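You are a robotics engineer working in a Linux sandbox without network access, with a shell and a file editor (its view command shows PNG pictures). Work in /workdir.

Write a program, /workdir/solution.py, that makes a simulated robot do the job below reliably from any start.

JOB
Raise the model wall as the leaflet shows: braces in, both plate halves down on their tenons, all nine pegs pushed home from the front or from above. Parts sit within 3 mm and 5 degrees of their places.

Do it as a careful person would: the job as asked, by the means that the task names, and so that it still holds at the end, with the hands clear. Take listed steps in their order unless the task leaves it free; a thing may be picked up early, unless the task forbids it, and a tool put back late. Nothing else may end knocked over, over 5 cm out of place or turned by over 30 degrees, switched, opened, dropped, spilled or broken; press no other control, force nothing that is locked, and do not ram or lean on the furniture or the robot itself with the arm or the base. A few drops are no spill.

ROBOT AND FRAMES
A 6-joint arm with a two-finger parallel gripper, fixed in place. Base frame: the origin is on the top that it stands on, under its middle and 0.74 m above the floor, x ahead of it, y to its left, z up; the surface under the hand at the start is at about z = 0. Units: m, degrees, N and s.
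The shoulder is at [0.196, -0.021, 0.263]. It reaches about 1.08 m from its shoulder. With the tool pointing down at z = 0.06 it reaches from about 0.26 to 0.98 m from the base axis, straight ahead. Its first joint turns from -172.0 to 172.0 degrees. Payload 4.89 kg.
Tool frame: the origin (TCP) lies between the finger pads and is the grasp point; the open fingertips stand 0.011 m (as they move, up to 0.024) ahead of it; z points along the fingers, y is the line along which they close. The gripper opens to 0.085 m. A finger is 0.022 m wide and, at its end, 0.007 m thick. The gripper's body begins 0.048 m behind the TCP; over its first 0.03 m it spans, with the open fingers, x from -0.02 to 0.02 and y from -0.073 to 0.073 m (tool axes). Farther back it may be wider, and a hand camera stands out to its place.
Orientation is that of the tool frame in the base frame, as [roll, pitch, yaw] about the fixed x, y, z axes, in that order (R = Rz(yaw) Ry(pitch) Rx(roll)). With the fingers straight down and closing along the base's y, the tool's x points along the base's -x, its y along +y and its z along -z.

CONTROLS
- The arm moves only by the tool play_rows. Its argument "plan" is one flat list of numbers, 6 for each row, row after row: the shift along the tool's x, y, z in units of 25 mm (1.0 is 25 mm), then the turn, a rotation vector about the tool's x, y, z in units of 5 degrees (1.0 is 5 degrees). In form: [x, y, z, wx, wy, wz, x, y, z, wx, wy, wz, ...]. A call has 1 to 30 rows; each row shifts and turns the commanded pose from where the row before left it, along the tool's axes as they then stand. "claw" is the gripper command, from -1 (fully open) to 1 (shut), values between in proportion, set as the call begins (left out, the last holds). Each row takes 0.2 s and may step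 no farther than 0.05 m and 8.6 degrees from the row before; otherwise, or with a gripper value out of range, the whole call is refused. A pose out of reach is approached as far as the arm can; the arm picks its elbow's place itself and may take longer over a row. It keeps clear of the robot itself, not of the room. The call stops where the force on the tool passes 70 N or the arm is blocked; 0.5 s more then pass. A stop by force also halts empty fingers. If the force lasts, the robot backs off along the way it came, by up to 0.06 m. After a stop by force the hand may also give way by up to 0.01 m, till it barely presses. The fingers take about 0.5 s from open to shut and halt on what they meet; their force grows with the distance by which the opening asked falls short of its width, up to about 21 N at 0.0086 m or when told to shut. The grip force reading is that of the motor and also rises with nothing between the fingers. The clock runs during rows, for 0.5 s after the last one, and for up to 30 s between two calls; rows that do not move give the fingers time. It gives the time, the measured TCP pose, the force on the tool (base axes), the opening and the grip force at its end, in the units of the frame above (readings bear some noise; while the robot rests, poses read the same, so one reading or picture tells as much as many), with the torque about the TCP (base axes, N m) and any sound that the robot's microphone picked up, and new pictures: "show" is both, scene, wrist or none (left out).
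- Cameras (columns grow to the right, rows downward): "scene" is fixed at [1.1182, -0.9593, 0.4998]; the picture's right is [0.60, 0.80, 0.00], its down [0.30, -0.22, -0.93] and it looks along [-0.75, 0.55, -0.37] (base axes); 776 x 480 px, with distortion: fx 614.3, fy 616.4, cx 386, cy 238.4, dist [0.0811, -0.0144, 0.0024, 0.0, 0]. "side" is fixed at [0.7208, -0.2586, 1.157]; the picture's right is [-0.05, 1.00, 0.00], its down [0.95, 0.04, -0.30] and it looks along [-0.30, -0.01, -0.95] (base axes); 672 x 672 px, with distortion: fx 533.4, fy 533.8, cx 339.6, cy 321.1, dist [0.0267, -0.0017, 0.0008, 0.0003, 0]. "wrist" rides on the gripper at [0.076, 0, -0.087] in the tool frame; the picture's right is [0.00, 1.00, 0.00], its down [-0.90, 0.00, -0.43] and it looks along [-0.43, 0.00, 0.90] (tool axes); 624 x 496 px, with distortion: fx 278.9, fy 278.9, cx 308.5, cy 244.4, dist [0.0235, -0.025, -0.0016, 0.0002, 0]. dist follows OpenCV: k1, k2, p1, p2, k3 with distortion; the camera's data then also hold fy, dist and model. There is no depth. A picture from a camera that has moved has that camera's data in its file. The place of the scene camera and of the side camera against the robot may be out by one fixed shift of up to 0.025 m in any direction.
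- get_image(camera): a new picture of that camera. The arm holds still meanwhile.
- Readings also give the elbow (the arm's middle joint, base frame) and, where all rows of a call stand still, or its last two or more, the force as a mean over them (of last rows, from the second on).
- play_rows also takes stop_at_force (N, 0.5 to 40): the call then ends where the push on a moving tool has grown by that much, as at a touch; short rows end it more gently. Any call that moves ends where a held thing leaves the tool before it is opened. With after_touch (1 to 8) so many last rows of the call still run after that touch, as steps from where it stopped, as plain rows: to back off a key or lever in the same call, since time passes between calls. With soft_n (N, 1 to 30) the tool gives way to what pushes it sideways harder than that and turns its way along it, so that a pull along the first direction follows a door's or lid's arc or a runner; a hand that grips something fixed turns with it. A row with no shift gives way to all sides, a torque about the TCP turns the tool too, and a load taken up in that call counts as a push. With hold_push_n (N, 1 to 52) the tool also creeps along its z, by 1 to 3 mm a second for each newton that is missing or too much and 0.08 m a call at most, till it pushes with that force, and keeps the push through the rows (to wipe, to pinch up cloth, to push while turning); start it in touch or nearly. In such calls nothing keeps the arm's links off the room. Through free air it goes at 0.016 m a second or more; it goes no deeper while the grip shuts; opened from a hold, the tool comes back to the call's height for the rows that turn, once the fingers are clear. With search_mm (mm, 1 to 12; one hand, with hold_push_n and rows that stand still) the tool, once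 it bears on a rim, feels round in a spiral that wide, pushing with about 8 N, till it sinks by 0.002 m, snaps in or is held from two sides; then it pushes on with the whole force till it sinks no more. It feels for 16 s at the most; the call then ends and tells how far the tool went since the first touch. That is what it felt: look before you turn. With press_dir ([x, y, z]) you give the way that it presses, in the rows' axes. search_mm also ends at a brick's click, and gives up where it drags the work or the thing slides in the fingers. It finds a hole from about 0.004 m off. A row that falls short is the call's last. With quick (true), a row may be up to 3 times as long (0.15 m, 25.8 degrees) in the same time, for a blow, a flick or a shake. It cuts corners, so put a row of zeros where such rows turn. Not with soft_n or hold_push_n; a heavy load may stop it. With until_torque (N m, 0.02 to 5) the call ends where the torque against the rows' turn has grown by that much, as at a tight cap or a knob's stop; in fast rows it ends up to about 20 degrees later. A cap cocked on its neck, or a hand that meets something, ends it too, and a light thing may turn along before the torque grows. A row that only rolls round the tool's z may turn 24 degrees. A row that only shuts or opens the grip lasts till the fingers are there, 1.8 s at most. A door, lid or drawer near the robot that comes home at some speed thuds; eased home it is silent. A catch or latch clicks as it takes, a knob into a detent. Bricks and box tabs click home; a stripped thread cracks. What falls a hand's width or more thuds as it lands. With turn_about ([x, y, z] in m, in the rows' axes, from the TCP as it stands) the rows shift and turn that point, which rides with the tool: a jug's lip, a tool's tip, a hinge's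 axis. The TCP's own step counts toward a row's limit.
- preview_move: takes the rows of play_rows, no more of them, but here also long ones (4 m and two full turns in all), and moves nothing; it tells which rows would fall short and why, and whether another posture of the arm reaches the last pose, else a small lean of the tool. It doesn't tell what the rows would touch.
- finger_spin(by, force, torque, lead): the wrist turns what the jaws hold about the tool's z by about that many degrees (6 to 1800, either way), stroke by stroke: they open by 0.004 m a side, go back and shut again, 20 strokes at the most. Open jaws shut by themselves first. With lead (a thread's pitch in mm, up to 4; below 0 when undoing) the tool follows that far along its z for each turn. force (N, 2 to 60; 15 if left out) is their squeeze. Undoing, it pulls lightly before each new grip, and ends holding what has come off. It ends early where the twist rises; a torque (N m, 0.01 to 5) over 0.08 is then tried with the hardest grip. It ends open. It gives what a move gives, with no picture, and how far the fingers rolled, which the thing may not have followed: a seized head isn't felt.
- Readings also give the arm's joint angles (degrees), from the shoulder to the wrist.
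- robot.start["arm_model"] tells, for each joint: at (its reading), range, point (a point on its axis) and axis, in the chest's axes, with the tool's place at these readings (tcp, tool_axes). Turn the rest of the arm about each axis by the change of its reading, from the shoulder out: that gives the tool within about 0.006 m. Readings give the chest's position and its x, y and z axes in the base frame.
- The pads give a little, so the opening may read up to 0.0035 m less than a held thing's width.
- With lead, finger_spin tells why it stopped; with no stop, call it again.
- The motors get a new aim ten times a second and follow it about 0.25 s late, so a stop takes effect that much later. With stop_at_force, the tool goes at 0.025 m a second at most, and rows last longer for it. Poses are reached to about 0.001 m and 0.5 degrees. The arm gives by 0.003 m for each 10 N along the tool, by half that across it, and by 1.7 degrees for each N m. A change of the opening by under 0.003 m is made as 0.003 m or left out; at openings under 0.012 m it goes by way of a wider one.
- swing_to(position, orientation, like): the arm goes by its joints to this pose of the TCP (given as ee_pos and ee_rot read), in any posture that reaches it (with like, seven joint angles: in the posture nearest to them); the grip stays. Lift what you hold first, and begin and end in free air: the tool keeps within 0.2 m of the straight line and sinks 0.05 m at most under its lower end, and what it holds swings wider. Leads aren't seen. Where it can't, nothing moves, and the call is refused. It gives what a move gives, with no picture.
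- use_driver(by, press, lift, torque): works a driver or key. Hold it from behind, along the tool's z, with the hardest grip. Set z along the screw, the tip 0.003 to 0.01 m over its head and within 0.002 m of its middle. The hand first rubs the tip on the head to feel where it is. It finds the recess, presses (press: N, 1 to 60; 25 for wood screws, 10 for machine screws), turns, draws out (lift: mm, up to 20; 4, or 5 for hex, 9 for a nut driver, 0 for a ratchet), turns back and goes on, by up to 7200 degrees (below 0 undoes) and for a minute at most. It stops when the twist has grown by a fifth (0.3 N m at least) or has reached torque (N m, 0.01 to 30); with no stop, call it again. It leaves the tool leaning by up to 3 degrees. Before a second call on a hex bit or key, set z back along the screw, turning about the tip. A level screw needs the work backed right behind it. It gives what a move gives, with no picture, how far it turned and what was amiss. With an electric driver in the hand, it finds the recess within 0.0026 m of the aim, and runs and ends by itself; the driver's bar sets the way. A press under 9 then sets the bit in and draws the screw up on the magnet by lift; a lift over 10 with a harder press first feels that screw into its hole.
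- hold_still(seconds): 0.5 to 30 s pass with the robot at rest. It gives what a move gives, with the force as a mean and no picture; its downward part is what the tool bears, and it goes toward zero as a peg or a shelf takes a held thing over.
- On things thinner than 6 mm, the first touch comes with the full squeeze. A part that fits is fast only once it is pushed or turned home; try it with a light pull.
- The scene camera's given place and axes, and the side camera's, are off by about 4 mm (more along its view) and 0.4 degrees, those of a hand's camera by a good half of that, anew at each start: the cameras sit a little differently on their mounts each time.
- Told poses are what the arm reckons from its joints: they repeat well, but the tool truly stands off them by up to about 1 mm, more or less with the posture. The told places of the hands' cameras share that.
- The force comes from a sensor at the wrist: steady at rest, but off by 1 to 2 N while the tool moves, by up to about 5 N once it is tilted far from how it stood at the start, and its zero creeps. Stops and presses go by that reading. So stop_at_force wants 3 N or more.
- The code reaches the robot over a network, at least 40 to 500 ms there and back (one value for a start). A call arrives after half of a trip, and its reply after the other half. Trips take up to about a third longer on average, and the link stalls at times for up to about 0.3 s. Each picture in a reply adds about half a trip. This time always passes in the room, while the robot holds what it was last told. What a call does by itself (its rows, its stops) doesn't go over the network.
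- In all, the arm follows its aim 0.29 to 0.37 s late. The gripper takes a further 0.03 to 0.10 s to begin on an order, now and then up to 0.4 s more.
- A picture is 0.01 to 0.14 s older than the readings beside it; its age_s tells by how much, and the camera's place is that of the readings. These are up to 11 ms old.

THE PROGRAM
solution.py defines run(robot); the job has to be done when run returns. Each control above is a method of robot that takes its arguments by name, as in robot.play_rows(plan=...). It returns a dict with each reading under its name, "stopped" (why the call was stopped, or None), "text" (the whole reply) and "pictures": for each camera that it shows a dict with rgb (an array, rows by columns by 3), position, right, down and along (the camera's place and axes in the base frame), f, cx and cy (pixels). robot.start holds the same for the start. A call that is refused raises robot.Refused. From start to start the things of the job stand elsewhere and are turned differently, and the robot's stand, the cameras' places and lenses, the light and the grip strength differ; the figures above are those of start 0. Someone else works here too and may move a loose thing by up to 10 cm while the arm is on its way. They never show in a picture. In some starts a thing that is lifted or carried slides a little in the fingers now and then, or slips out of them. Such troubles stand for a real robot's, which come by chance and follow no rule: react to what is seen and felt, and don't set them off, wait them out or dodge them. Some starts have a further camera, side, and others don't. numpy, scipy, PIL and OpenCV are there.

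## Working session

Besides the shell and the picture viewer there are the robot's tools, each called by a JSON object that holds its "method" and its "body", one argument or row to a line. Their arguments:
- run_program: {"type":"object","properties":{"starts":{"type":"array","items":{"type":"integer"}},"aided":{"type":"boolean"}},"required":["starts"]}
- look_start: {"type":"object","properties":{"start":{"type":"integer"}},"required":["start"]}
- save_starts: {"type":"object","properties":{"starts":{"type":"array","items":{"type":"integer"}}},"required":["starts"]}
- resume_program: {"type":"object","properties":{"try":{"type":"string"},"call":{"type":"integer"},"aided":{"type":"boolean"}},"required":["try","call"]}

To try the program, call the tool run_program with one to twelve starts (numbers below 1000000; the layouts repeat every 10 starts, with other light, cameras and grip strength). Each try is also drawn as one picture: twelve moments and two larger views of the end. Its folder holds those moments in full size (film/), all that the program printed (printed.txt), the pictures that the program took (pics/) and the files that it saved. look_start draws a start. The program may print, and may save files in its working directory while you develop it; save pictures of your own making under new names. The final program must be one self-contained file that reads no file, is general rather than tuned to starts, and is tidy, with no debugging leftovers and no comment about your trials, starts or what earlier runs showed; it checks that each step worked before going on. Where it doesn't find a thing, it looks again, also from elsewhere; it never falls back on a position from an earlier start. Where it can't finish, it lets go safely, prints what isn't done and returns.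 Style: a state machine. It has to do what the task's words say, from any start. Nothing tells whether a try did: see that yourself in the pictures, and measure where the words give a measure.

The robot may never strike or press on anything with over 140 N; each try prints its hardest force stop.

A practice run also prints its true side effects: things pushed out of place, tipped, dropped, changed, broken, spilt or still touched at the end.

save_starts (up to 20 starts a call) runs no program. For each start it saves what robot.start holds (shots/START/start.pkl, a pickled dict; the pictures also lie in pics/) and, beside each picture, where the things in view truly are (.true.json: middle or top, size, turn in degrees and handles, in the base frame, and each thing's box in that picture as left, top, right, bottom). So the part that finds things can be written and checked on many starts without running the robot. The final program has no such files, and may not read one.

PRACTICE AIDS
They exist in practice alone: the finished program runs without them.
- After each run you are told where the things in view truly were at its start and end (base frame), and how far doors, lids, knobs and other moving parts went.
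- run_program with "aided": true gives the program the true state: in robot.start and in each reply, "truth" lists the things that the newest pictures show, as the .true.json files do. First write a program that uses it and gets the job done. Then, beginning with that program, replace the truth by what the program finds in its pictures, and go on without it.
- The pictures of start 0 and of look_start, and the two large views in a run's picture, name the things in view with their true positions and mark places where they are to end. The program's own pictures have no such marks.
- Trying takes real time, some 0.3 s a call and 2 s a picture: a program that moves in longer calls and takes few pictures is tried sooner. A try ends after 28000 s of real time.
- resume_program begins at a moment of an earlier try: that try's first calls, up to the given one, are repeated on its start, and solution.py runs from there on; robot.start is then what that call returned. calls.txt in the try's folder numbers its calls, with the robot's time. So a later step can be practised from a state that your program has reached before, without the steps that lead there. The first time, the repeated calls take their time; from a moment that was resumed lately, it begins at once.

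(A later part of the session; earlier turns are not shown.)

```bash
cd /workdir && cat build.sh && ls -R src dev | head -80 && cat src/10_geometry.py src/20_shapes.py
```

```text
#!/bin/bash
# usage: build.sh [extra dev files]
cd /workdir; cat src/[0-9]*.py "$@" > solution.py; cat src/[0-9]*.py > dev/lib.py; python3 -m py_compile solution.py
dev:
base.py
ex1.py
ex2.py
ex3.py
ex4.py
ex5.py
fit1.pkl
fit2.pkl
fit3.pkl
fit3flat.pkl
fit3round.pkl
geo.py
lib.py
m1.py
m2.py
m3.py
m4.py
m5.py
meas.py
mont.py
t1.py

src:
10_geometry.py
20_shapes.py
30_hand.py
40_vision.py
50_kinematics.py
import itertools

import cv2
import numpy as np
from scipy.spatial import ConvexHull
from scipy.spatial.transform import Rotation

MM = 0.001
DEG = np.pi / 180
EX, EY, EZ = np.eye(3)


# ---------------------------------------------------------------- poses

def unit(v):
    v = np.asarray(v, float)
    return v / (np.linalg.norm(v, axis=-1, keepdims=True) + 1e-12)


def pose(position=(0, 0, 0), rotation=None):
    T = np.eye(4)
    T[:3, 3] = position
    if rotation is not None:
        T[:3, :3] = rotation
    return T


def shift(x=0.0, y=0.0, z=0.0):
    return pose((x, y, z))


def spin(rotvec):
    return cv2.Rodrigues(np.asarray(rotvec, float).reshape(3, 1))[0]


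def turn(axis, degrees):
    return pose(rotation=spin(np.asarray(axis) * degrees * DEG))


def twist(x):
    return pose(x[:3], spin(x[3:]))


def rotvec(T):
    return Rotation.from_matrix(T[:3, :3]).as_rotvec()


def inverse(T):
    return pose(-T[:3, :3].T @ T[:3, 3], T[:3, :3].T)


def apply(T, points):
    return points @ T[:3, :3].T + T[:3, 3]


def moved(T, offset):
    return pose(T[:3, 3] + offset, T[:3, :3])


def axes(z, x):
    """The rotation with this z axis whose x axis is nearest to x."""
    z = unit(z)
    x = unit(x - z * (z @ x))
    return np.column_stack([x, np.cross(z, x), z])


def apart(A, B):
    """Distance (m) and angle (degrees) between two poses."""
    cosine = (np.trace(A[:3, :3].T @ B[:3, :3]) - 1) / 2
    return np.linalg.norm(A[:3, 3] - B[:3, 3]), np.arccos(np.clip(cosine, -1, 1)) / DEG


def line(A, B, step, angle=7.0):
    """Evenly spaced poses from after A up to B."""
    distance, degrees = apart(A, B)
    count = int(max(1, np.ceil(distance / step), np.ceil(degrees / angle)))
    rotation = rotvec(inverse(A) @ B)
    return [pose(A[:3, 3] + s * (B[:3, 3] - A[:3, 3]), A[:3, :3] @ spin(s * rotation))
            for s in np.arange(1, count + 1) / count]


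# ---------------------------------------------------------------- the kit's shapes
# The wall's frame: x to the right as seen from the front, y to the back, z up,
# with the origin on the bench under the middle post. Drawings are in mm.

def rectangle(centre, u, v):
    return [np.asarray(centre, float) + a * u + b * v for a, b in ((-1, -1), (1, -1), (1, 1), (-1, 1))]


def ring(centre, u, v, diameter, sides=12):
    angles = (np.arange(sides) + 0.5) * 2 * np.pi / sides
    radius = diameter / 2 / np.cos(np.pi / sides)
    return [np.asarray(centre, float) + radius * (np.cos(a) * u + np.sin(a) * v) for a in angles]


def box(x0, x1, y0, y1, z0, z1):
    return [[(x0, y0, z), (x1, y0, z), (x1, y1, z), (x0, y1, z)] for z in (z0, z1)]


def tenon(root, along, u, v, length, width, thickness, chamfer, side_chamfer):
    sections = ((0, 0, 0), (length - chamfer, 0, 0), (length, chamfer, side_chamfer))
    return [rectangle(root + s * along, (width / 2 - a) * u, (thickness / 2 - b) * v) for s, a, b in sections]


def hull_planes(points):
    planes = ConvexHull(points).equations
    return planes[np.unique(np.round(planes, 5) + 0.0, axis=0, return_index=True)[1]]


class Shape:
    """Convex solids, each a stack of sections, and the rims of the holes in their faces.

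    It keeps sample points on the edges (to be matched with pictures) and on the faces.
    """

    BEVEL = 0.65 * MM

    def __init__(self, solids, rims=(), bevelled=0, rounded=(), step=2 * MM):
        solids = [np.array(s, float) * MM for s in solids]
        self.corners = np.vstack([s.reshape(-1, 3) for s in solids])
        self.hulls = [hull_planes(s.reshape(-1, 3)) for s in solids]
        self.centre = (self.corners.min(0) + self.corners.max(0)) / 2
        self.radius = np.linalg.norm(self.corners - self.centre, axis=1).max()
        edges = []
        for k, solid in enumerate(solids):
            pairs = [(a, b) for section in solid for a, b in zip(section, np.roll(section, 1, 0))]
            pairs += list(zip(solid[:-1].reshape(-1, 3), solid[1:].reshape(-1, 3)))
            for a, b in pairs:
                planes = self.hulls[k]
                n1, n2 = planes[np.argsort(-(planes[:, :3] @ (a + b) / 2 + planes[:, 3]))[:2], :3]
                edges.append((a, b, n1, n2, self.BEVEL * (k < bevelled), False, k in rounded))
        for rim in rims:
            rim = np.array(rim, float) * MM
            for a, b in zip(rim, np.roll(rim, 1, 0)):
                inward = unit(rim.mean(0) - (a + b) / 2)
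                edges.append((a, b, inward, inward, 0.0, True, False))
        self._sample_edges(edges, step)
        self._sample_faces(solids)

    def depth(self, points):
        """How far points lie outside the shape, at least (below zero inside)."""
        return np.min([(points @ h[:, :3].T + h[:, 3]).max(-1) for h in self.hulls], axis=0)

    def _sample_edges(self, edges, step):
        rows = []
        for number, (a, b, *rest) in enumerate(edges):
            count = max(1, int(np.linalg.norm(b - a) / step))
            rows += [(a + (i + 0.5) / count * (b - a), unit(b - a), number * 100 + i // 12, *rest)
                     for i in range(count)]
        point, tangent, group, n1, n2, bevel, rim, smooth = map(np.array, zip(*rows))
        u = unit(np.cross(tangent, (0.31, 0.57, 0.76)))
        v = np.cross(tangent, u)
        filled = sum(self.depth(point + 0.2 * MM * (np.cos(a) * u + np.sin(a) * v)) < 1e-6
                     for a in np.arange(24) * np.pi / 12 + 0.0123)
        keep = rim | (filled < 11) | (smooth & (filled < 14))
        self.point, self.tangent, self.group = point[keep], tangent[keep], group[keep]
        self.n1, self.n2, self.bevel = n1[keep], n2[keep], bevel[keep]
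        self.rim, self.smooth = rim[keep], (smooth & ((n1 * n2).sum(1) > 0.9))[keep]

    def _sample_faces(self, solids):
        rng = np.random.default_rng(0)
        points = []
        for solid in solids:
            corners = solid.reshape(-1, 3)
            hull = ConvexHull(corners)
            triangles = corners[hull.simplices]
            area = np.linalg.norm(np.cross(triangles[:, 1] - triangles[:, 0], triangles[:, 2] - triangles[:, 0]), axis=1)
            count = int(np.clip(hull.area / (7 * MM) ** 2, 40, 400))
            chosen = triangles[rng.choice(len(area), count, p=area / area.sum())]
            points.append((chosen * rng.dirichlet((1, 1, 1), count)[:, :, None]).sum(1))
        points = np.vstack(points)
        self.skin = points[self.depth(points) > -1e-5]
        self.outline = np.vstack([self.corners, self.point[~self.rim][::4]])

    def hides(self, points, eye):
        """Which of the points can't be seen from the eye (all in the shape's frame)."""
        hidden = np.zeros(len(points), bool)
        sight = eye - points
        along = np.clip(((self.centre - points) * sight).sum(1) / (sight * sight).sum(1), 0, 1)
        near = np.flatnonzero(np.linalg.norm(points + along[:, None] * sight - self.centre, axis=1) < self.radius)
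        for hull in self.hulls if len(near) else ():
            height = points[near] @ hull[:, :3].T + hull[:, 3] + 0.03 * MM
            slope = sight[near] @ hull[:, :3].T
            crossing = -height / np.where(np.abs(slope) < 1e-12, 1e-12, slope)
            enter = np.where(slope <= -1e-12, crossing, 0).max(1)
            leave = np.where(slope > -1e-12, crossing, 1).min(1)
            hidden[near] |= np.maximum(enter, 0) < np.minimum(leave, 1)
        return hidden


POSTS_X = (-215, 0, 235)
SILL_TOP, POST_HEIGHT, PLATE_HEIGHT, HALF_DEPTH = 44, 144, 48, 22
POST_WIDTH, BRACE_RUN = 40, 60
PEG_HOLE_Z, LAP_PEG_X = 10.5, 34
LOWER_HOLES_X, UPPER_HOLES_X = (-215, -135, -80, 0), (80, 155, 235)
BLOCK_TOP, BLOCK_PITCH = 50, 40
PEG_HEAD, PEG_SHANK = 18, 44


def sill_shape():
    rims = [rectangle((x, 0, SILL_TOP), 15.3 * EX, 8.25 * EY) for x in POSTS_X]
    return Shape([box(-247, 267, -22, 22, 12, SILL_TOP), box(-265, 285, -50, 50, 0, 12)], rims, bevelled=2)


def post_shape():
    solids = [box(-20, 20, -22, 22, 0, POST_HEIGHT),
              tenon(0 * EZ, -EZ, EX, EY, 26, 30.1, 16.1, 1.5, 1.5),
              tenon(POST_HEIGHT * EZ, EZ, EX, EY, 21, 30.1, 12.1, 2, 2)]
    rims = [rectangle((s * 20, 0, POST_HEIGHT - BRACE_RUN), 5.2 * EY, 12.05 * EZ) for s in (-1, 1)]
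    rims += [ring((0, s * 6.05, POST_HEIGHT + PEG_HOLE_Z), EX, EZ, 7.6) for s in (-1, 1)]
    return Shape(solids, rims, bevelled=1)


def brace_shape():
    """x runs along the brace, y points to its long side and z goes through its holes."""
    half = BRACE_RUN / np.sqrt(2)
    solids = [[[(10.5 - half, -10.5, z), (half - 10.5, -10.5, z), (half + 10.5, 10.5, z), (-half - 10.5, 10.5, z)]
               for z in (-9, 9)]]
    rims = []
    for s in (-1, 1):
        root, along, across = s * half * EX, unit((s, -1, 0)), unit((s, 1, 0))
        solids.append(tenon(root, along, across, EZ, 18.5, 24.1, 10.1, 1.5, 0))
        rims += [ring(root + 10.4 * along + z * EZ, EX, EY, 7.6) for z in (-5.05, 5.05)]
    return Shape(solids, rims, bevelled=1)


def side_holes(places):
    return [ring((x, s * HALF_DEPTH, PEG_HOLE_Z), EX, EZ, 7.1) for x in places for s in (-1, 1)]


def lower_plate_shape():
    rims = side_holes(LOWER_HOLES_X) + [rectangle((0, 0, 24), 15.3 * EX, 6.3 * EY)]
    rims += [ring((s * LAP_PEG_X, 0, 24), EX, EY, 7.5) for s in (-1, 1)]
    return Shape([box(-247, -50.2, -22, 22, 0, 48), box(-50.2, 50, -22, 22, 0, 24)], rims, bevelled=1)


def upper_plate_shape():
    rims = side_holes(UPPER_HOLES_X) + [ring((s * LAP_PEG_X, 0, 48), EX, EY, 7.5) for s in (-1, 1)]
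    return Shape([box(50.2, 267, -22, 22, 0, 48), box(-50, 50.2, -22, 22, 24, 48)], rims, bevelled=2)


def peg_shape():
    """z runs from the tip to the head; the origin is under the head."""
    head = [ring(z * EZ, EX, EY, width, 8) for z, width in ((0, 12.8), (PEG_HEAD - 1, 12.8))]
    shank = [ring(z * EZ, EX, EY, width, 24) for z, width in ((-PEG_SHANK, 4), (4 - PEG_SHANK, 7), (0, 7))]
    return Shape([head, shank], rounded=(1,), step=1.2 * MM)


SILL, POST, BRACE, PEG = sill_shape(), post_shape(), brace_shape(), peg_shape()
LOWER, UPPER = lower_plate_shape(), upper_plate_shape()
BLOCK = Shape([box(-60, 60, -60, 60, 0, BLOCK_TOP)], bevelled=1)


class Thing:
    """A shape and its pose: in the base frame, or in the tool's frame while it is held."""

    def __init__(self, shape, T, held=False):
        self.shape, self.pose, self.held = shape, T, held

    def at(self, tool):
        return tool @ self.pose if self.held else self.pose

    @property
    def centre(self):
        return apply(self.pose, self.shape.centre)
```

```bash
cd /workdir && cat src/30_hand.py src/40_vision.py src/50_kinematics.py; cat dev/base.py dev/mont.py
```

```text
# ---------------------------------------------------------------- the hand's shape (tool frame)

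FULL_OPENING = 85 * MM


def fingertip(opening):
    """How far the fingertips stand ahead of the TCP."""
    return np.sqrt((57.15 * MM) ** 2 - (opening / 2 - 5 * MM) ** 2) - 32.4 * MM


def hand_solids(opening):
    """Convex pieces (mm) that enclose the gripper; the two pads come first."""
    w, tip = opening / 2 / MM, fingertip(opening) / MM
    elbow_y, elbow_z = w + 25.5, tip - 90

    def section(half_x, y0, y1, z):
        return [(-half_x, y0, z), (half_x, y0, z), (half_x, y1, z), (-half_x, y1, z)]

    finger = [[section(11, w, w + 6.5, tip), section(11, w, w + 6.5, tip - 37.5)],
              [section(7, w + 6.5, w + 12, tip - 6), section(8, w + 6.5, w + 14, tip - 40)],
              [section(13, w + 2, w + 14, tip - 38), section(13, w + 1.5, w + 14.5, tip - 46),
               section(18, 6, 20, -77)],
              [section(13, w + 8, w + 31, tip - 39), section(14, w + 8, w + 32, tip - 50),
               section(14, 25, max(elbow_y + 3, 63), min(elbow_z, -76)), section(14, 25, max(elbow_y, 50), -98)]]
    solids = [[[(x, s * y, z) for x, y, z in part] for part in solid] for solid in finger for s in (-1, 1)]
    solids.append([section(18, -32, 32, -58), section(37, -38, 38, -92), section(38, -38, 38, -150)])
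    return solids


def hand_points(opening, cache={}):
    """Points on the gripper and its camera, and which of them lie on the pads."""
    key = round(opening / (0.5 * MM))
    if key not in cache:
        camera = box(62, 100, -20, 20, -122, -80)
        points, on_pad = [], []
        for k, solid in enumerate(np.array(s, float) * MM for s in hand_solids(opening) + [camera]):
            spacing = (6 if k < 4 else 12) * MM
            for near, far in zip(solid, solid[1:]):
                count = int(np.ceil(np.linalg.norm(far - near, axis=1).max() / spacing))
                for section in (near + s * (far - near) for s in np.linspace(0, 1, count + 1)):
                    for a, b in zip(section, np.roll(section, 1, 0)):
                        steps = int(np.ceil(np.linalg.norm(b - a) / (1.8 * spacing)))
                        points += [a + s / steps * (b - a) for s in range(steps)]
                        on_pad += [k < 2] * steps
        cache[key] = np.array(points), np.array(on_pad)
    return cache[key]


# ---------------------------------------------------------------- pictures and edge fitting

def camera_pose(picture):
    rotation = np.column_stack([picture["right"], picture["down"], picture["along"]])
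    return pose(picture["position"], Rotation.from_matrix(rotation).as_matrix())


def lookup(image, pixels, interpolation=cv2.INTER_LINEAR):
    pixels = np.asarray(pixels, np.float32)
    grid = pixels if pixels.ndim == 3 else pixels[:, None]
    values = cv2.remap(image, grid[..., 0], grid[..., 1], interpolation, borderMode=cv2.BORDER_REPLICATE)
    return values if pixels.ndim == 3 else values[:, 0]


class HandCamera:
    """Where the camera sits on the tool: as it is told, and as calibrated."""

    def __init__(self, told):
        self.told, self.mount = told, told.copy()


class View:
    """One picture of the hand's camera."""

    def __init__(self, picture, camera, opening):
        self.image = picture["rgb"].astype(np.float32)
        self.lens = {key: picture[key] for key in ("f", "fy", "cx", "cy", "dist")}
        self.camera, self.opening = camera, opening
        self.tool = camera_pose(picture) @ inverse(camera.told)
        self.open_area = self._open_area()

    @property
    def eye(self):
        return self.tool @ self.camera.mount

    def pixels(self, local):
        """Where points, given in the camera's frame, appear."""
        depth = np.maximum(local[..., 2], 1e-3)
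        x, y = np.clip(local[..., 0] / depth, -1.45, 1.45), np.clip(local[..., 1] / depth, -1.2, 1.2)
        k1, k2, p1, p2, k3 = self.lens["dist"]
        r = np.minimum(x * x + y * y, 2.4)
        gain = 1 + r * (k1 + r * (k2 + r * k3))
        return np.stack([self.lens["f"] * (x * gain + 2 * p1 * x * y + p2 * (r + 2 * x * x)) + self.lens["cx"],
                         self.lens["fy"] * (y * gain + 2 * p2 * x * y + p1 * (r + 2 * y * y)) + self.lens["cy"]], -1)

    def project(self, points):
        return self.pixels(apply(inverse(self.eye), points))

    def _open_area(self):
        """The part of the picture that the gripper leaves free."""
        height, width = self.image.shape[:2]
        area = np.zeros((height, width), np.uint8)
        area[4:-4, 4:-4] = 1
        for solid in hand_solids(self.opening):
            corners = np.array(solid).reshape(-1, 3) * MM
            pairs = np.array([a + s * (b - a) for a, b in itertools.combinations(corners, 2) for s in (0, 0.5, 1)])
            local = apply(inverse(self.camera.mount), pairs)
            outline = cv2.convexHull(np.round(self.pixels(local[local[:, 2] > 10 * MM])).astype(np.int32))
            cv2.fillConvexPoly(area, outline, 0)
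        return cv2.erode(area, np.ones((5, 5), np.uint8))

    def sees(self, points, things):
        """Which of the points (base frame) lie in the picture and are hidden by none of the things."""
        seen = lookup(self.open_area, self.project(points), cv2.INTER_NEAREST) > 0
        seen &= apply(inverse(self.eye), points)[:, 2] > 30 * MM
        for thing in things:
            index = np.flatnonzero(seen)
            if len(index):
                back = inverse(thing.at(self.tool))
                seen[index] = ~thing.shape.hides(apply(back, points[index]), apply(back, self.eye[:3, 3]))
        return seen

    def profiles(self, pixels, normals, reach):
        """The colour steps met along each normal, every half pixel: offsets, sizes and signed brightness."""
        offsets = np.arange(-reach - 1, reach + 1.1, 0.5)
        across = pixels[:, None] + offsets[None, :, None] * normals[:, None]
        tangents = normals[:, None, ::-1] * (-1, 1)
        colour = sum(lookup(self.image, across + s * tangents, cv2.INTER_CUBIC) for s in (-1.3, 0, 1.3)) / 3
        step = colour[:, 2:] - colour[:, :-2]
        gain = np.sqrt(130 / (colour.mean((1, 2)) + 25))[:, None]
        return offsets[1:-1], np.linalg.norm(step, axis=2) * gain, step.mean(2)


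class Edges:
    """The edge samples of a thing that a view should show."""

    def __init__(self, thing, view, things, farthest):
        shape, T = thing.shape, thing.at(view.tool)
        sight = apply(inverse(T), view.eye[:3, 3]) - shape.point
        distance = np.linalg.norm(sight, axis=1)
        sight = unit(sight)
        facing1, facing2 = (shape.n1 * sight).sum(1), (shape.n2 * sight).sum(1)
        crease = facing1 * facing2 > 0
        points = apply(T, shape.point)
        usable = (distance < farthest) & (points[:, 2] > 2 * MM) & ~(shape.smooth & crease)
        usable &= np.abs((shape.tangent * sight).sum(1)) < 0.97
        index = np.flatnonzero(usable)
        if len(index):
            index = index[view.sees(points[index], [thing] + [t for t in things if t is not thing])]
        self.thing, self.view, self.count = thing, view, len(index)
        if not self.count:
            return
        self.point, self.rim, self.crease = shape.point[index], shape.rim[index], crease[index]
        pixels = view.project(points[index])

        def heading(directions):
            return view.project(points[index] + 0.5 * MM * directions[index] @ T[:3, :3].T) - pixels

        along = unit(heading(shape.tangent))
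        self.normal = along[:, ::-1] * (-1, 1)
        n1, n2 = shape.n1, shape.n2
        cosine = (n1 * n2).sum(1, keepdims=True)
        on_face1, on_face2 = unit(cosine * n1 - n2), unit(cosine * n2 - n1)
        side1 = (heading(np.where(shape.rim[:, None], n1, on_face1)) * self.normal).sum(1)
        side2 = (heading(on_face2) * self.normal).sum(1)
        self.side = np.sign(side1)
        self.outer1 = np.abs(side1) < np.abs(side2)
        bevel = shape.bevel[index, None]
        self.bevel1, self.bevel2 = bevel * on_face1[index], bevel * on_face2[index]
        gaps = (pixels[None] - pixels[:, None]).astype(np.float32)
        over = np.abs(np.einsum("ijk,ik->ij", gaps, self.normal.astype(np.float32)))
        beside = np.abs(np.einsum("ijk,ik->ij", gaps, along.astype(np.float32)))
        crowded = ((over > 0.5) & (over < 2.4) & (beside < 2.5) & (np.abs(along @ along.T) > 0.95)).any(1)
        groups, members, sizes = np.unique(shape.group[index], return_inverse=True, return_counts=True)
        self.share = np.where(crowded & ~self.rim, 0.1, 1.0) / (0.3 ** 2 + sizes[members] * 0.1 ** 2)

    def steps(self, reach):
        """The model's points in the base frame, and the picture's edges around them."""
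        points = apply(self.thing.at(self.view.tool), self.point)
        offsets, size, rise = self.view.profiles(self.view.project(points), self.normal, reach)
        peak = np.zeros(size.shape, bool)
        peak[:, 1:-1] = (size[:, 1:-1] >= size[:, :-2]) & (size[:, 1:-1] > size[:, 2:])
        darker1 = rise * self.side[:, None] < 0
        peak &= darker1 | ~self.rim[:, None]
        return points, offsets, size, darker1, peak * np.clip((size - 4) / 18, 0, 1)

    def gradient(self, points):
        """Pixels along the normal for each metre that a point moves."""
        here = self.view.project(points)
        return np.stack([((self.view.project(points + 1e-4 * e) - here) * self.normal).sum(1) for e in np.eye(3)], 1) / 1e-4

    def match(self, reach):
        """Points, gradients, how far the nearest edge is (pixels), and how clear it is (0 to 1)."""
        points, offsets, size, darker1, clear = self.steps(reach)
        best = (clear * np.exp(-(offsets / reach) ** 2)).argmax(1).clip(1, len(offsets) - 2)
        row = np.arange(self.count)
        before, top, after = size[row, best - 1], size[row, best], size[row, best + 1]
        offset = offsets[best] + 0.5 * np.clip(0.5 * (before - after) / np.minimum(before - 2 * top + after, -1e-6), -1, 1)
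        gradient = self.gradient(points)
        first = np.where(self.crease, darker1[row, best], self.outer1)
        bevel = np.where(first[:, None], self.bevel1, self.bevel2) @ self.thing.at(self.view.tool)[:3, :3].T
        return points, gradient, offset - (gradient * bevel).sum(1), clear[row, best]


def leverage(frame, points, gradient):
    """Pixels for each unit of a twist in this frame."""
    local, slope = apply(inverse(frame), points), gradient @ frame[:3, :3]
    return np.hstack([slope, np.cross(local, slope)])


class Guess:
    """A pose to be refined: things that move as one, and their spread (mm, degrees) in a frame."""

    def __init__(self, things, frame, spread):
        self.things, self.frame = things, frame
        self.spread = np.array(spread, float) * np.repeat([MM, DEG], 3)
        self.starts = [thing.pose for thing in things]
        self.x = np.zeros(6)
        self.support = self.samples = 0
        self.error = self.spread

    def set(self, x):
        self.x = x
        change = self.frame @ twist(x) @ inverse(self.frame)
        for thing, start in zip(self.things, self.starts):
            thing.pose = change @ start

    def leverage(self, view, points, gradient):
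        frame = moved(self.frame, self.frame[:3, :3] @ self.x[:3])
        return leverage(view.tool @ frame if self.things[0].held else frame, points, gradient)

    def edges(self, views, things, farthest):
        found = (Edges(thing, view, things, farthest) for thing in self.things for view in views)
        return [edges for edges in found if edges.count]


def scan(guess, views, things, farthest=0.45):
    """Searches the guess's whole spread for the pose that meets most edges."""
    rng = np.random.default_rng(0)
    reach, responses, levers, weights = 20, [], [], []
    for edges in guess.edges(views, things, farthest):
        points, offsets, _, _, clear = edges.steps(reach)
        responses.append(clear)
        levers.append(guess.leverage(edges.view, points, edges.gradient(points)))
        weights.append(edges.share * np.where(edges.rim, 1.5, 1))
    if not responses:
        return
    keep = rng.permutation(sum(map(len, weights)))[:500]
    response, lever, weight = (np.concatenate(x)[keep] for x in (responses, levers, weights))
    rows = np.arange(len(keep))[:, None]
    tries = rng.normal(size=(2500, 6)) * guess.spread * 1.2 - guess.x
    tries[0] = 0
    for blur, narrowing in ((2.2, 0.3), (1.5, 0.12), (1.0, 0.05), (0.8, 0)):
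        kernel = np.exp(-0.5 * ((offsets[:, None] - offsets) / blur) ** 2)
        soft = np.pad((response[:, :, None] * kernel[None]).max(1), ((0, 0), (1, 1)))
        columns = np.clip(np.rint((lever @ tries.T - offsets[0]) * 2) + 1, 0, len(offsets) + 1).astype(int)
        score = weight @ soft[rows, columns] / weight.sum()
        score -= 0.004 * (((tries + guess.x) / guess.spread) ** 2).sum(1)
        best = tries[np.argsort(-score)[:25]]
        tries = np.vstack([best, np.repeat(best, 40, 0) + rng.normal(size=(1000, 6)) * guess.spread * narrowing])
    guess.set(guess.x + best[0])


def refine(guesses, views, things, farthest=0.45, play=0.0, calibrate=False, reaches=(3, 2.5, 2, 2)):
    """Least squares on the edges. Each view may be out by play (m); calibrate frees the camera's mount."""
    camera = views[0].camera
    spread = np.concatenate([g.spread for g in guesses] + [np.full(3 * len(views), play + 1e-7)]
                            + [np.repeat([3 * MM, 0.3 * DEG], 3) if calibrate else np.full(6, 1e-8)])
    first_view, x = 6 * len(guesses), np.zeros(len(spread))
    x[:first_view] = np.concatenate([g.x for g in guesses])
    tools, mount = [view.tool for view in views], camera.mount
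    for turn_number, reach in enumerate(reaches):
        if turn_number % 3 == 0:
            sets = [g.edges(views, things, farthest) for g in guesses]
        normal, right = np.diag(1 / spread ** 2), -x / spread ** 2
        for k, (guess, edge_sets) in enumerate(zip(guesses, sets)):
            met = total = guess.samples = 0
            for edges in edge_sets:
                points, gradient, miss, clear = edges.match(reach)
                rows = np.zeros((edges.count, len(x)))
                rows[:, 6 * k:6 * k + 6] = guess.leverage(edges.view, points, gradient)
                rows[:, -6:] = -leverage(edges.view.eye, points, gradient)
                if not edges.thing.held:
                    column = first_view + 3 * views.index(edges.view)
                    rows[:, column:column + 3] = -gradient
                weight = edges.share * clear / (1 + (miss / (0.3 * reach)) ** 2) ** 2
                normal += rows.T @ (rows * weight[:, None])
                right += rows.T @ (weight * miss)
                met += edges.share @ (np.minimum(2 * clear, 1) * (np.abs(miss) < 0.9))
                total += edges.share.sum()
                guess.samples += edges.count
            guess.support = met / total if total else 0.0
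        covariance = np.linalg.inv(normal * np.outer(spread, spread)) * np.outer(spread, spread)
        x = x + covariance @ right
        for k, guess in enumerate(guesses):
            guess.set(x[6 * k:6 * k + 6])
            guess.error = np.sqrt(np.diag(covariance)[6 * k:6 * k + 6])
        for k, (view, tool) in enumerate(zip(views, tools)):
            view.tool = moved(tool, x[first_view + 3 * k:first_view + 3 * k + 3])
        if calibrate:
            camera.mount = mount @ twist(x[-6:])
    for view, tool in zip(views, tools):
        view.tool = tool


# ---------------------------------------------------------------- the arm's kinematics

class Kinematics:
    """The six-joint arm with its elbow up, built from the model that the robot tells."""

    def __init__(self, start):
        model = start["arm_model"]
        used = [k for k, (low, high) in enumerate(model["range"]) if high > low]
        self.used = used
        self.limits = np.array(model["range"], float)[used] * DEG
        q = np.array(model["at"], float)[used] * DEG
        point = np.array(model["point"], float)[used] + start["chest position"]
        normal = np.array([-np.sin(q[0]), np.cos(q[0]), 0])
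        tool_z = np.array(model["tool_axes"], float)[2]
        tcp = np.array(model["tcp"]) + start["chest position"]

        def length(a, b):
            return np.linalg.norm(np.cross(b - a, normal))

        self.base = point[0]
        self.upper_arm, self.forearm = length(point[1], point[2]), length(point[2], point[3])
        self.hand = (tcp - point[4]) @ tool_z
        wrist = tcp - self.hand * tool_z
        self.wrist_link, self.offset = length(point[3], wrist), (wrist - self.base) @ normal

    def joints(self, reading):
        return np.array(reading["joint angles"], float)[self.used] * DEG

    def frames(self, q):
        """The shoulder's axis, the elbow, the first wrist joint, the wrist's centre and the tool's pose."""
        radial = np.array([np.cos(q[0]), np.sin(q[0]), 0])
        normal = np.array([-radial[1], radial[0], 0])
        elbow = self.base + self.upper_arm * (np.sin(q[1]) * radial + np.cos(q[1]) * EZ)
        first = elbow + self.forearm * (np.sin(q[1] + q[2]) * radial + np.cos(q[1] + q[2]) * EZ)
        pitch = q[1] + q[2] - q[3]
        link = np.cos(pitch) * radial - np.sin(pitch) * EZ
        down = -np.sin(pitch) * radial - np.cos(pitch) * EZ
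        wrist = first + self.offset * normal + self.wrist_link * link
        z = np.sin(q[4]) * down + np.cos(q[4]) * normal
        side = np.sin(q[4]) * normal - np.cos(q[4]) * down
        x = -np.cos(q[5]) * link + np.sin(q[5]) * side
        y = np.cos(q[5]) * side + np.sin(q[5]) * link
        return normal, elbow, first, wrist, pose(wrist + self.hand * z, np.column_stack([x, y, z]))

    def tool(self, q):
        return self.frames(q)[-1]

    def solve(self, T):
        """The joint angles for a pose of the tool, or None."""
        x, y, z = T[:3, :3].T
        wrist = T[:3, 3] - self.hand * z - self.base
        distance = np.hypot(wrist[0], wrist[1])
        if distance < self.offset + 0.03:
            return None
        q0 = np.arctan2(wrist[1], wrist[0]) - np.arcsin(self.offset / distance)
        radial = np.array([np.cos(q0), np.sin(q0), 0])
        q4 = np.arccos(np.clip(z[1] * radial[0] - z[0] * radial[1], -1, 1))
        pitch = np.arctan2(-z @ radial, -z[2])
        link = np.cos(pitch) * radial - np.sin(pitch) * EZ
        first = wrist - self.wrist_link * link
        out, up = first @ radial, first[2]
        cosine = (out ** 2 + up ** 2 - self.upper_arm ** 2 - self.forearm ** 2) / (2 * self.upper_arm * self.forearm)
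        if abs(cosine) > 1:
            return None
        q2 = np.arccos(cosine)
        q1 = np.arctan2(out, up) - np.arctan2(self.forearm * np.sin(q2), self.upper_arm + self.forearm * cosine)
        return np.array([q0, q1, q2, q1 + q2 - pitch, q4, np.arctan2(y @ link, -x @ link)])

    def slack(self, q):
        """Degrees left to the nearest joint limit, stretched elbow or straight wrist."""
        return min((q - self.limits[:, 0]).min(), (self.limits[:, 1] - q).min(),
                   q[2] - 16 * DEG, q[4] - 14 * DEG, 166 * DEG - q[4]) / DEG

import numpy as np, cv2, pickle
from scipy.spatial.transform import Rotation as Rot
def RR(rpy): return Rot.from_euler('xyz',rpy,degrees=True).as_matrix()
def unit(v): v=np.asarray(v,float); return v/np.linalg.norm(v)
def frame(z,x):
    z=unit(z); x=np.asarray(x,float); x=unit(x-z*(x@z)); return np.column_stack([x,np.cross(z,x),z])
CAMP=np.array([0.076,0,-0.087]); CAMR=np.column_stack([[0,1,0],[-0.9034,0,-0.4288],[-0.4288,0,0.9034]])
def campose(c,target,down):
    z=unit(np.array(target)-c); d=np.asarray(down,float); d=unit(d-z*(d@z)); Rc=np.column_stack([np.cross(d,z),d,z])
    R=Rc@CAMR.T; R=Rot.from_matrix(R).as_matrix(); return np.array(c)-R@CAMP,R
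class A:
    def __init__(s,robot): s.r=robot; s.last=robot.start; s.n=0
    @property
    def p(s): return np.array(s.last['ee_pos'])
    @property
    def R(s): return RR(s.last['ee_rot'])
    def rows(s,p,R,step=0.04,ang=7):
        p0,R0=s.p,s.R; rv=Rot.from_matrix(R0.T@R).as_rotvec()
        n=int(max(1,np.ceil(np.linalg.norm(p-p0)/step),np.ceil(np.degrees(np.linalg.norm(rv))/ang)))
        out=[]
        for i in range(n):
            Ri=R0@Rot.from_rotvec(rv*i/n).as_matrix()
            out.append(list(Ri.T@(p-p0)/n/0.025)+list(np.degrees(rv)/n/5))
        return out
    def go(s,p,R=None,step=0.04,**kw):
        R=s.R if R is None else R
        rows=s.rows(np.array(p,float),R,step)
        for i in range(0,len(rows),30):
            s.last=s.r.play_rows(plan=[float(v) for r in rows[i:i+30] for v in r],**kw)
            if s.last['stopped']: print('STOP',s.last['stopped']); break
        return s.last
    def swing(s,p,R,**kw):
        s.last=s.r.swing_to(position=[float(v) for v in p],orientation=[float(v) for v in Rot.from_matrix(R).as_euler('xyz',degrees=True)],**kw); return s.last
    def snap(s,name,cam='wrist'):
        g=s.r.get_image(camera=cam); pic=g['pictures'][cam]
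        pic=dict(pic); pic['ee_pos']=s.p; pic['ee_R']=s.R
        pickle.dump(pic,open(name+'.pkl','wb')); return g
import cv2,numpy as np,pickle,sys
def load(f):
    if f.endswith('.png') or f.endswith('.jpg'): return cv2.imread(f)
    return np.ascontiguousarray(pickle.load(open(f,'rb'))['rgb'][:,:,::-1])
def mont(ims,cols,out='v/a.png',labels=None):
    h=max(i.shape[0] for i in ims); w=max(i.shape[1] for i in ims)
    rows=-(-len(ims)//cols); g=np.zeros((rows*h,cols*w,3),'uint8')
    for k,i in enumerate(ims):
        y,x=k//cols*h,k%cols*w; g[y:y+i.shape[0],x:x+i.shape[1]]=i
        if labels: cv2.putText(g,str(labels[k]),(x+4,y+14),0,0.5,(0,255,255),1)
    cv2.imwrite(out,g)
```

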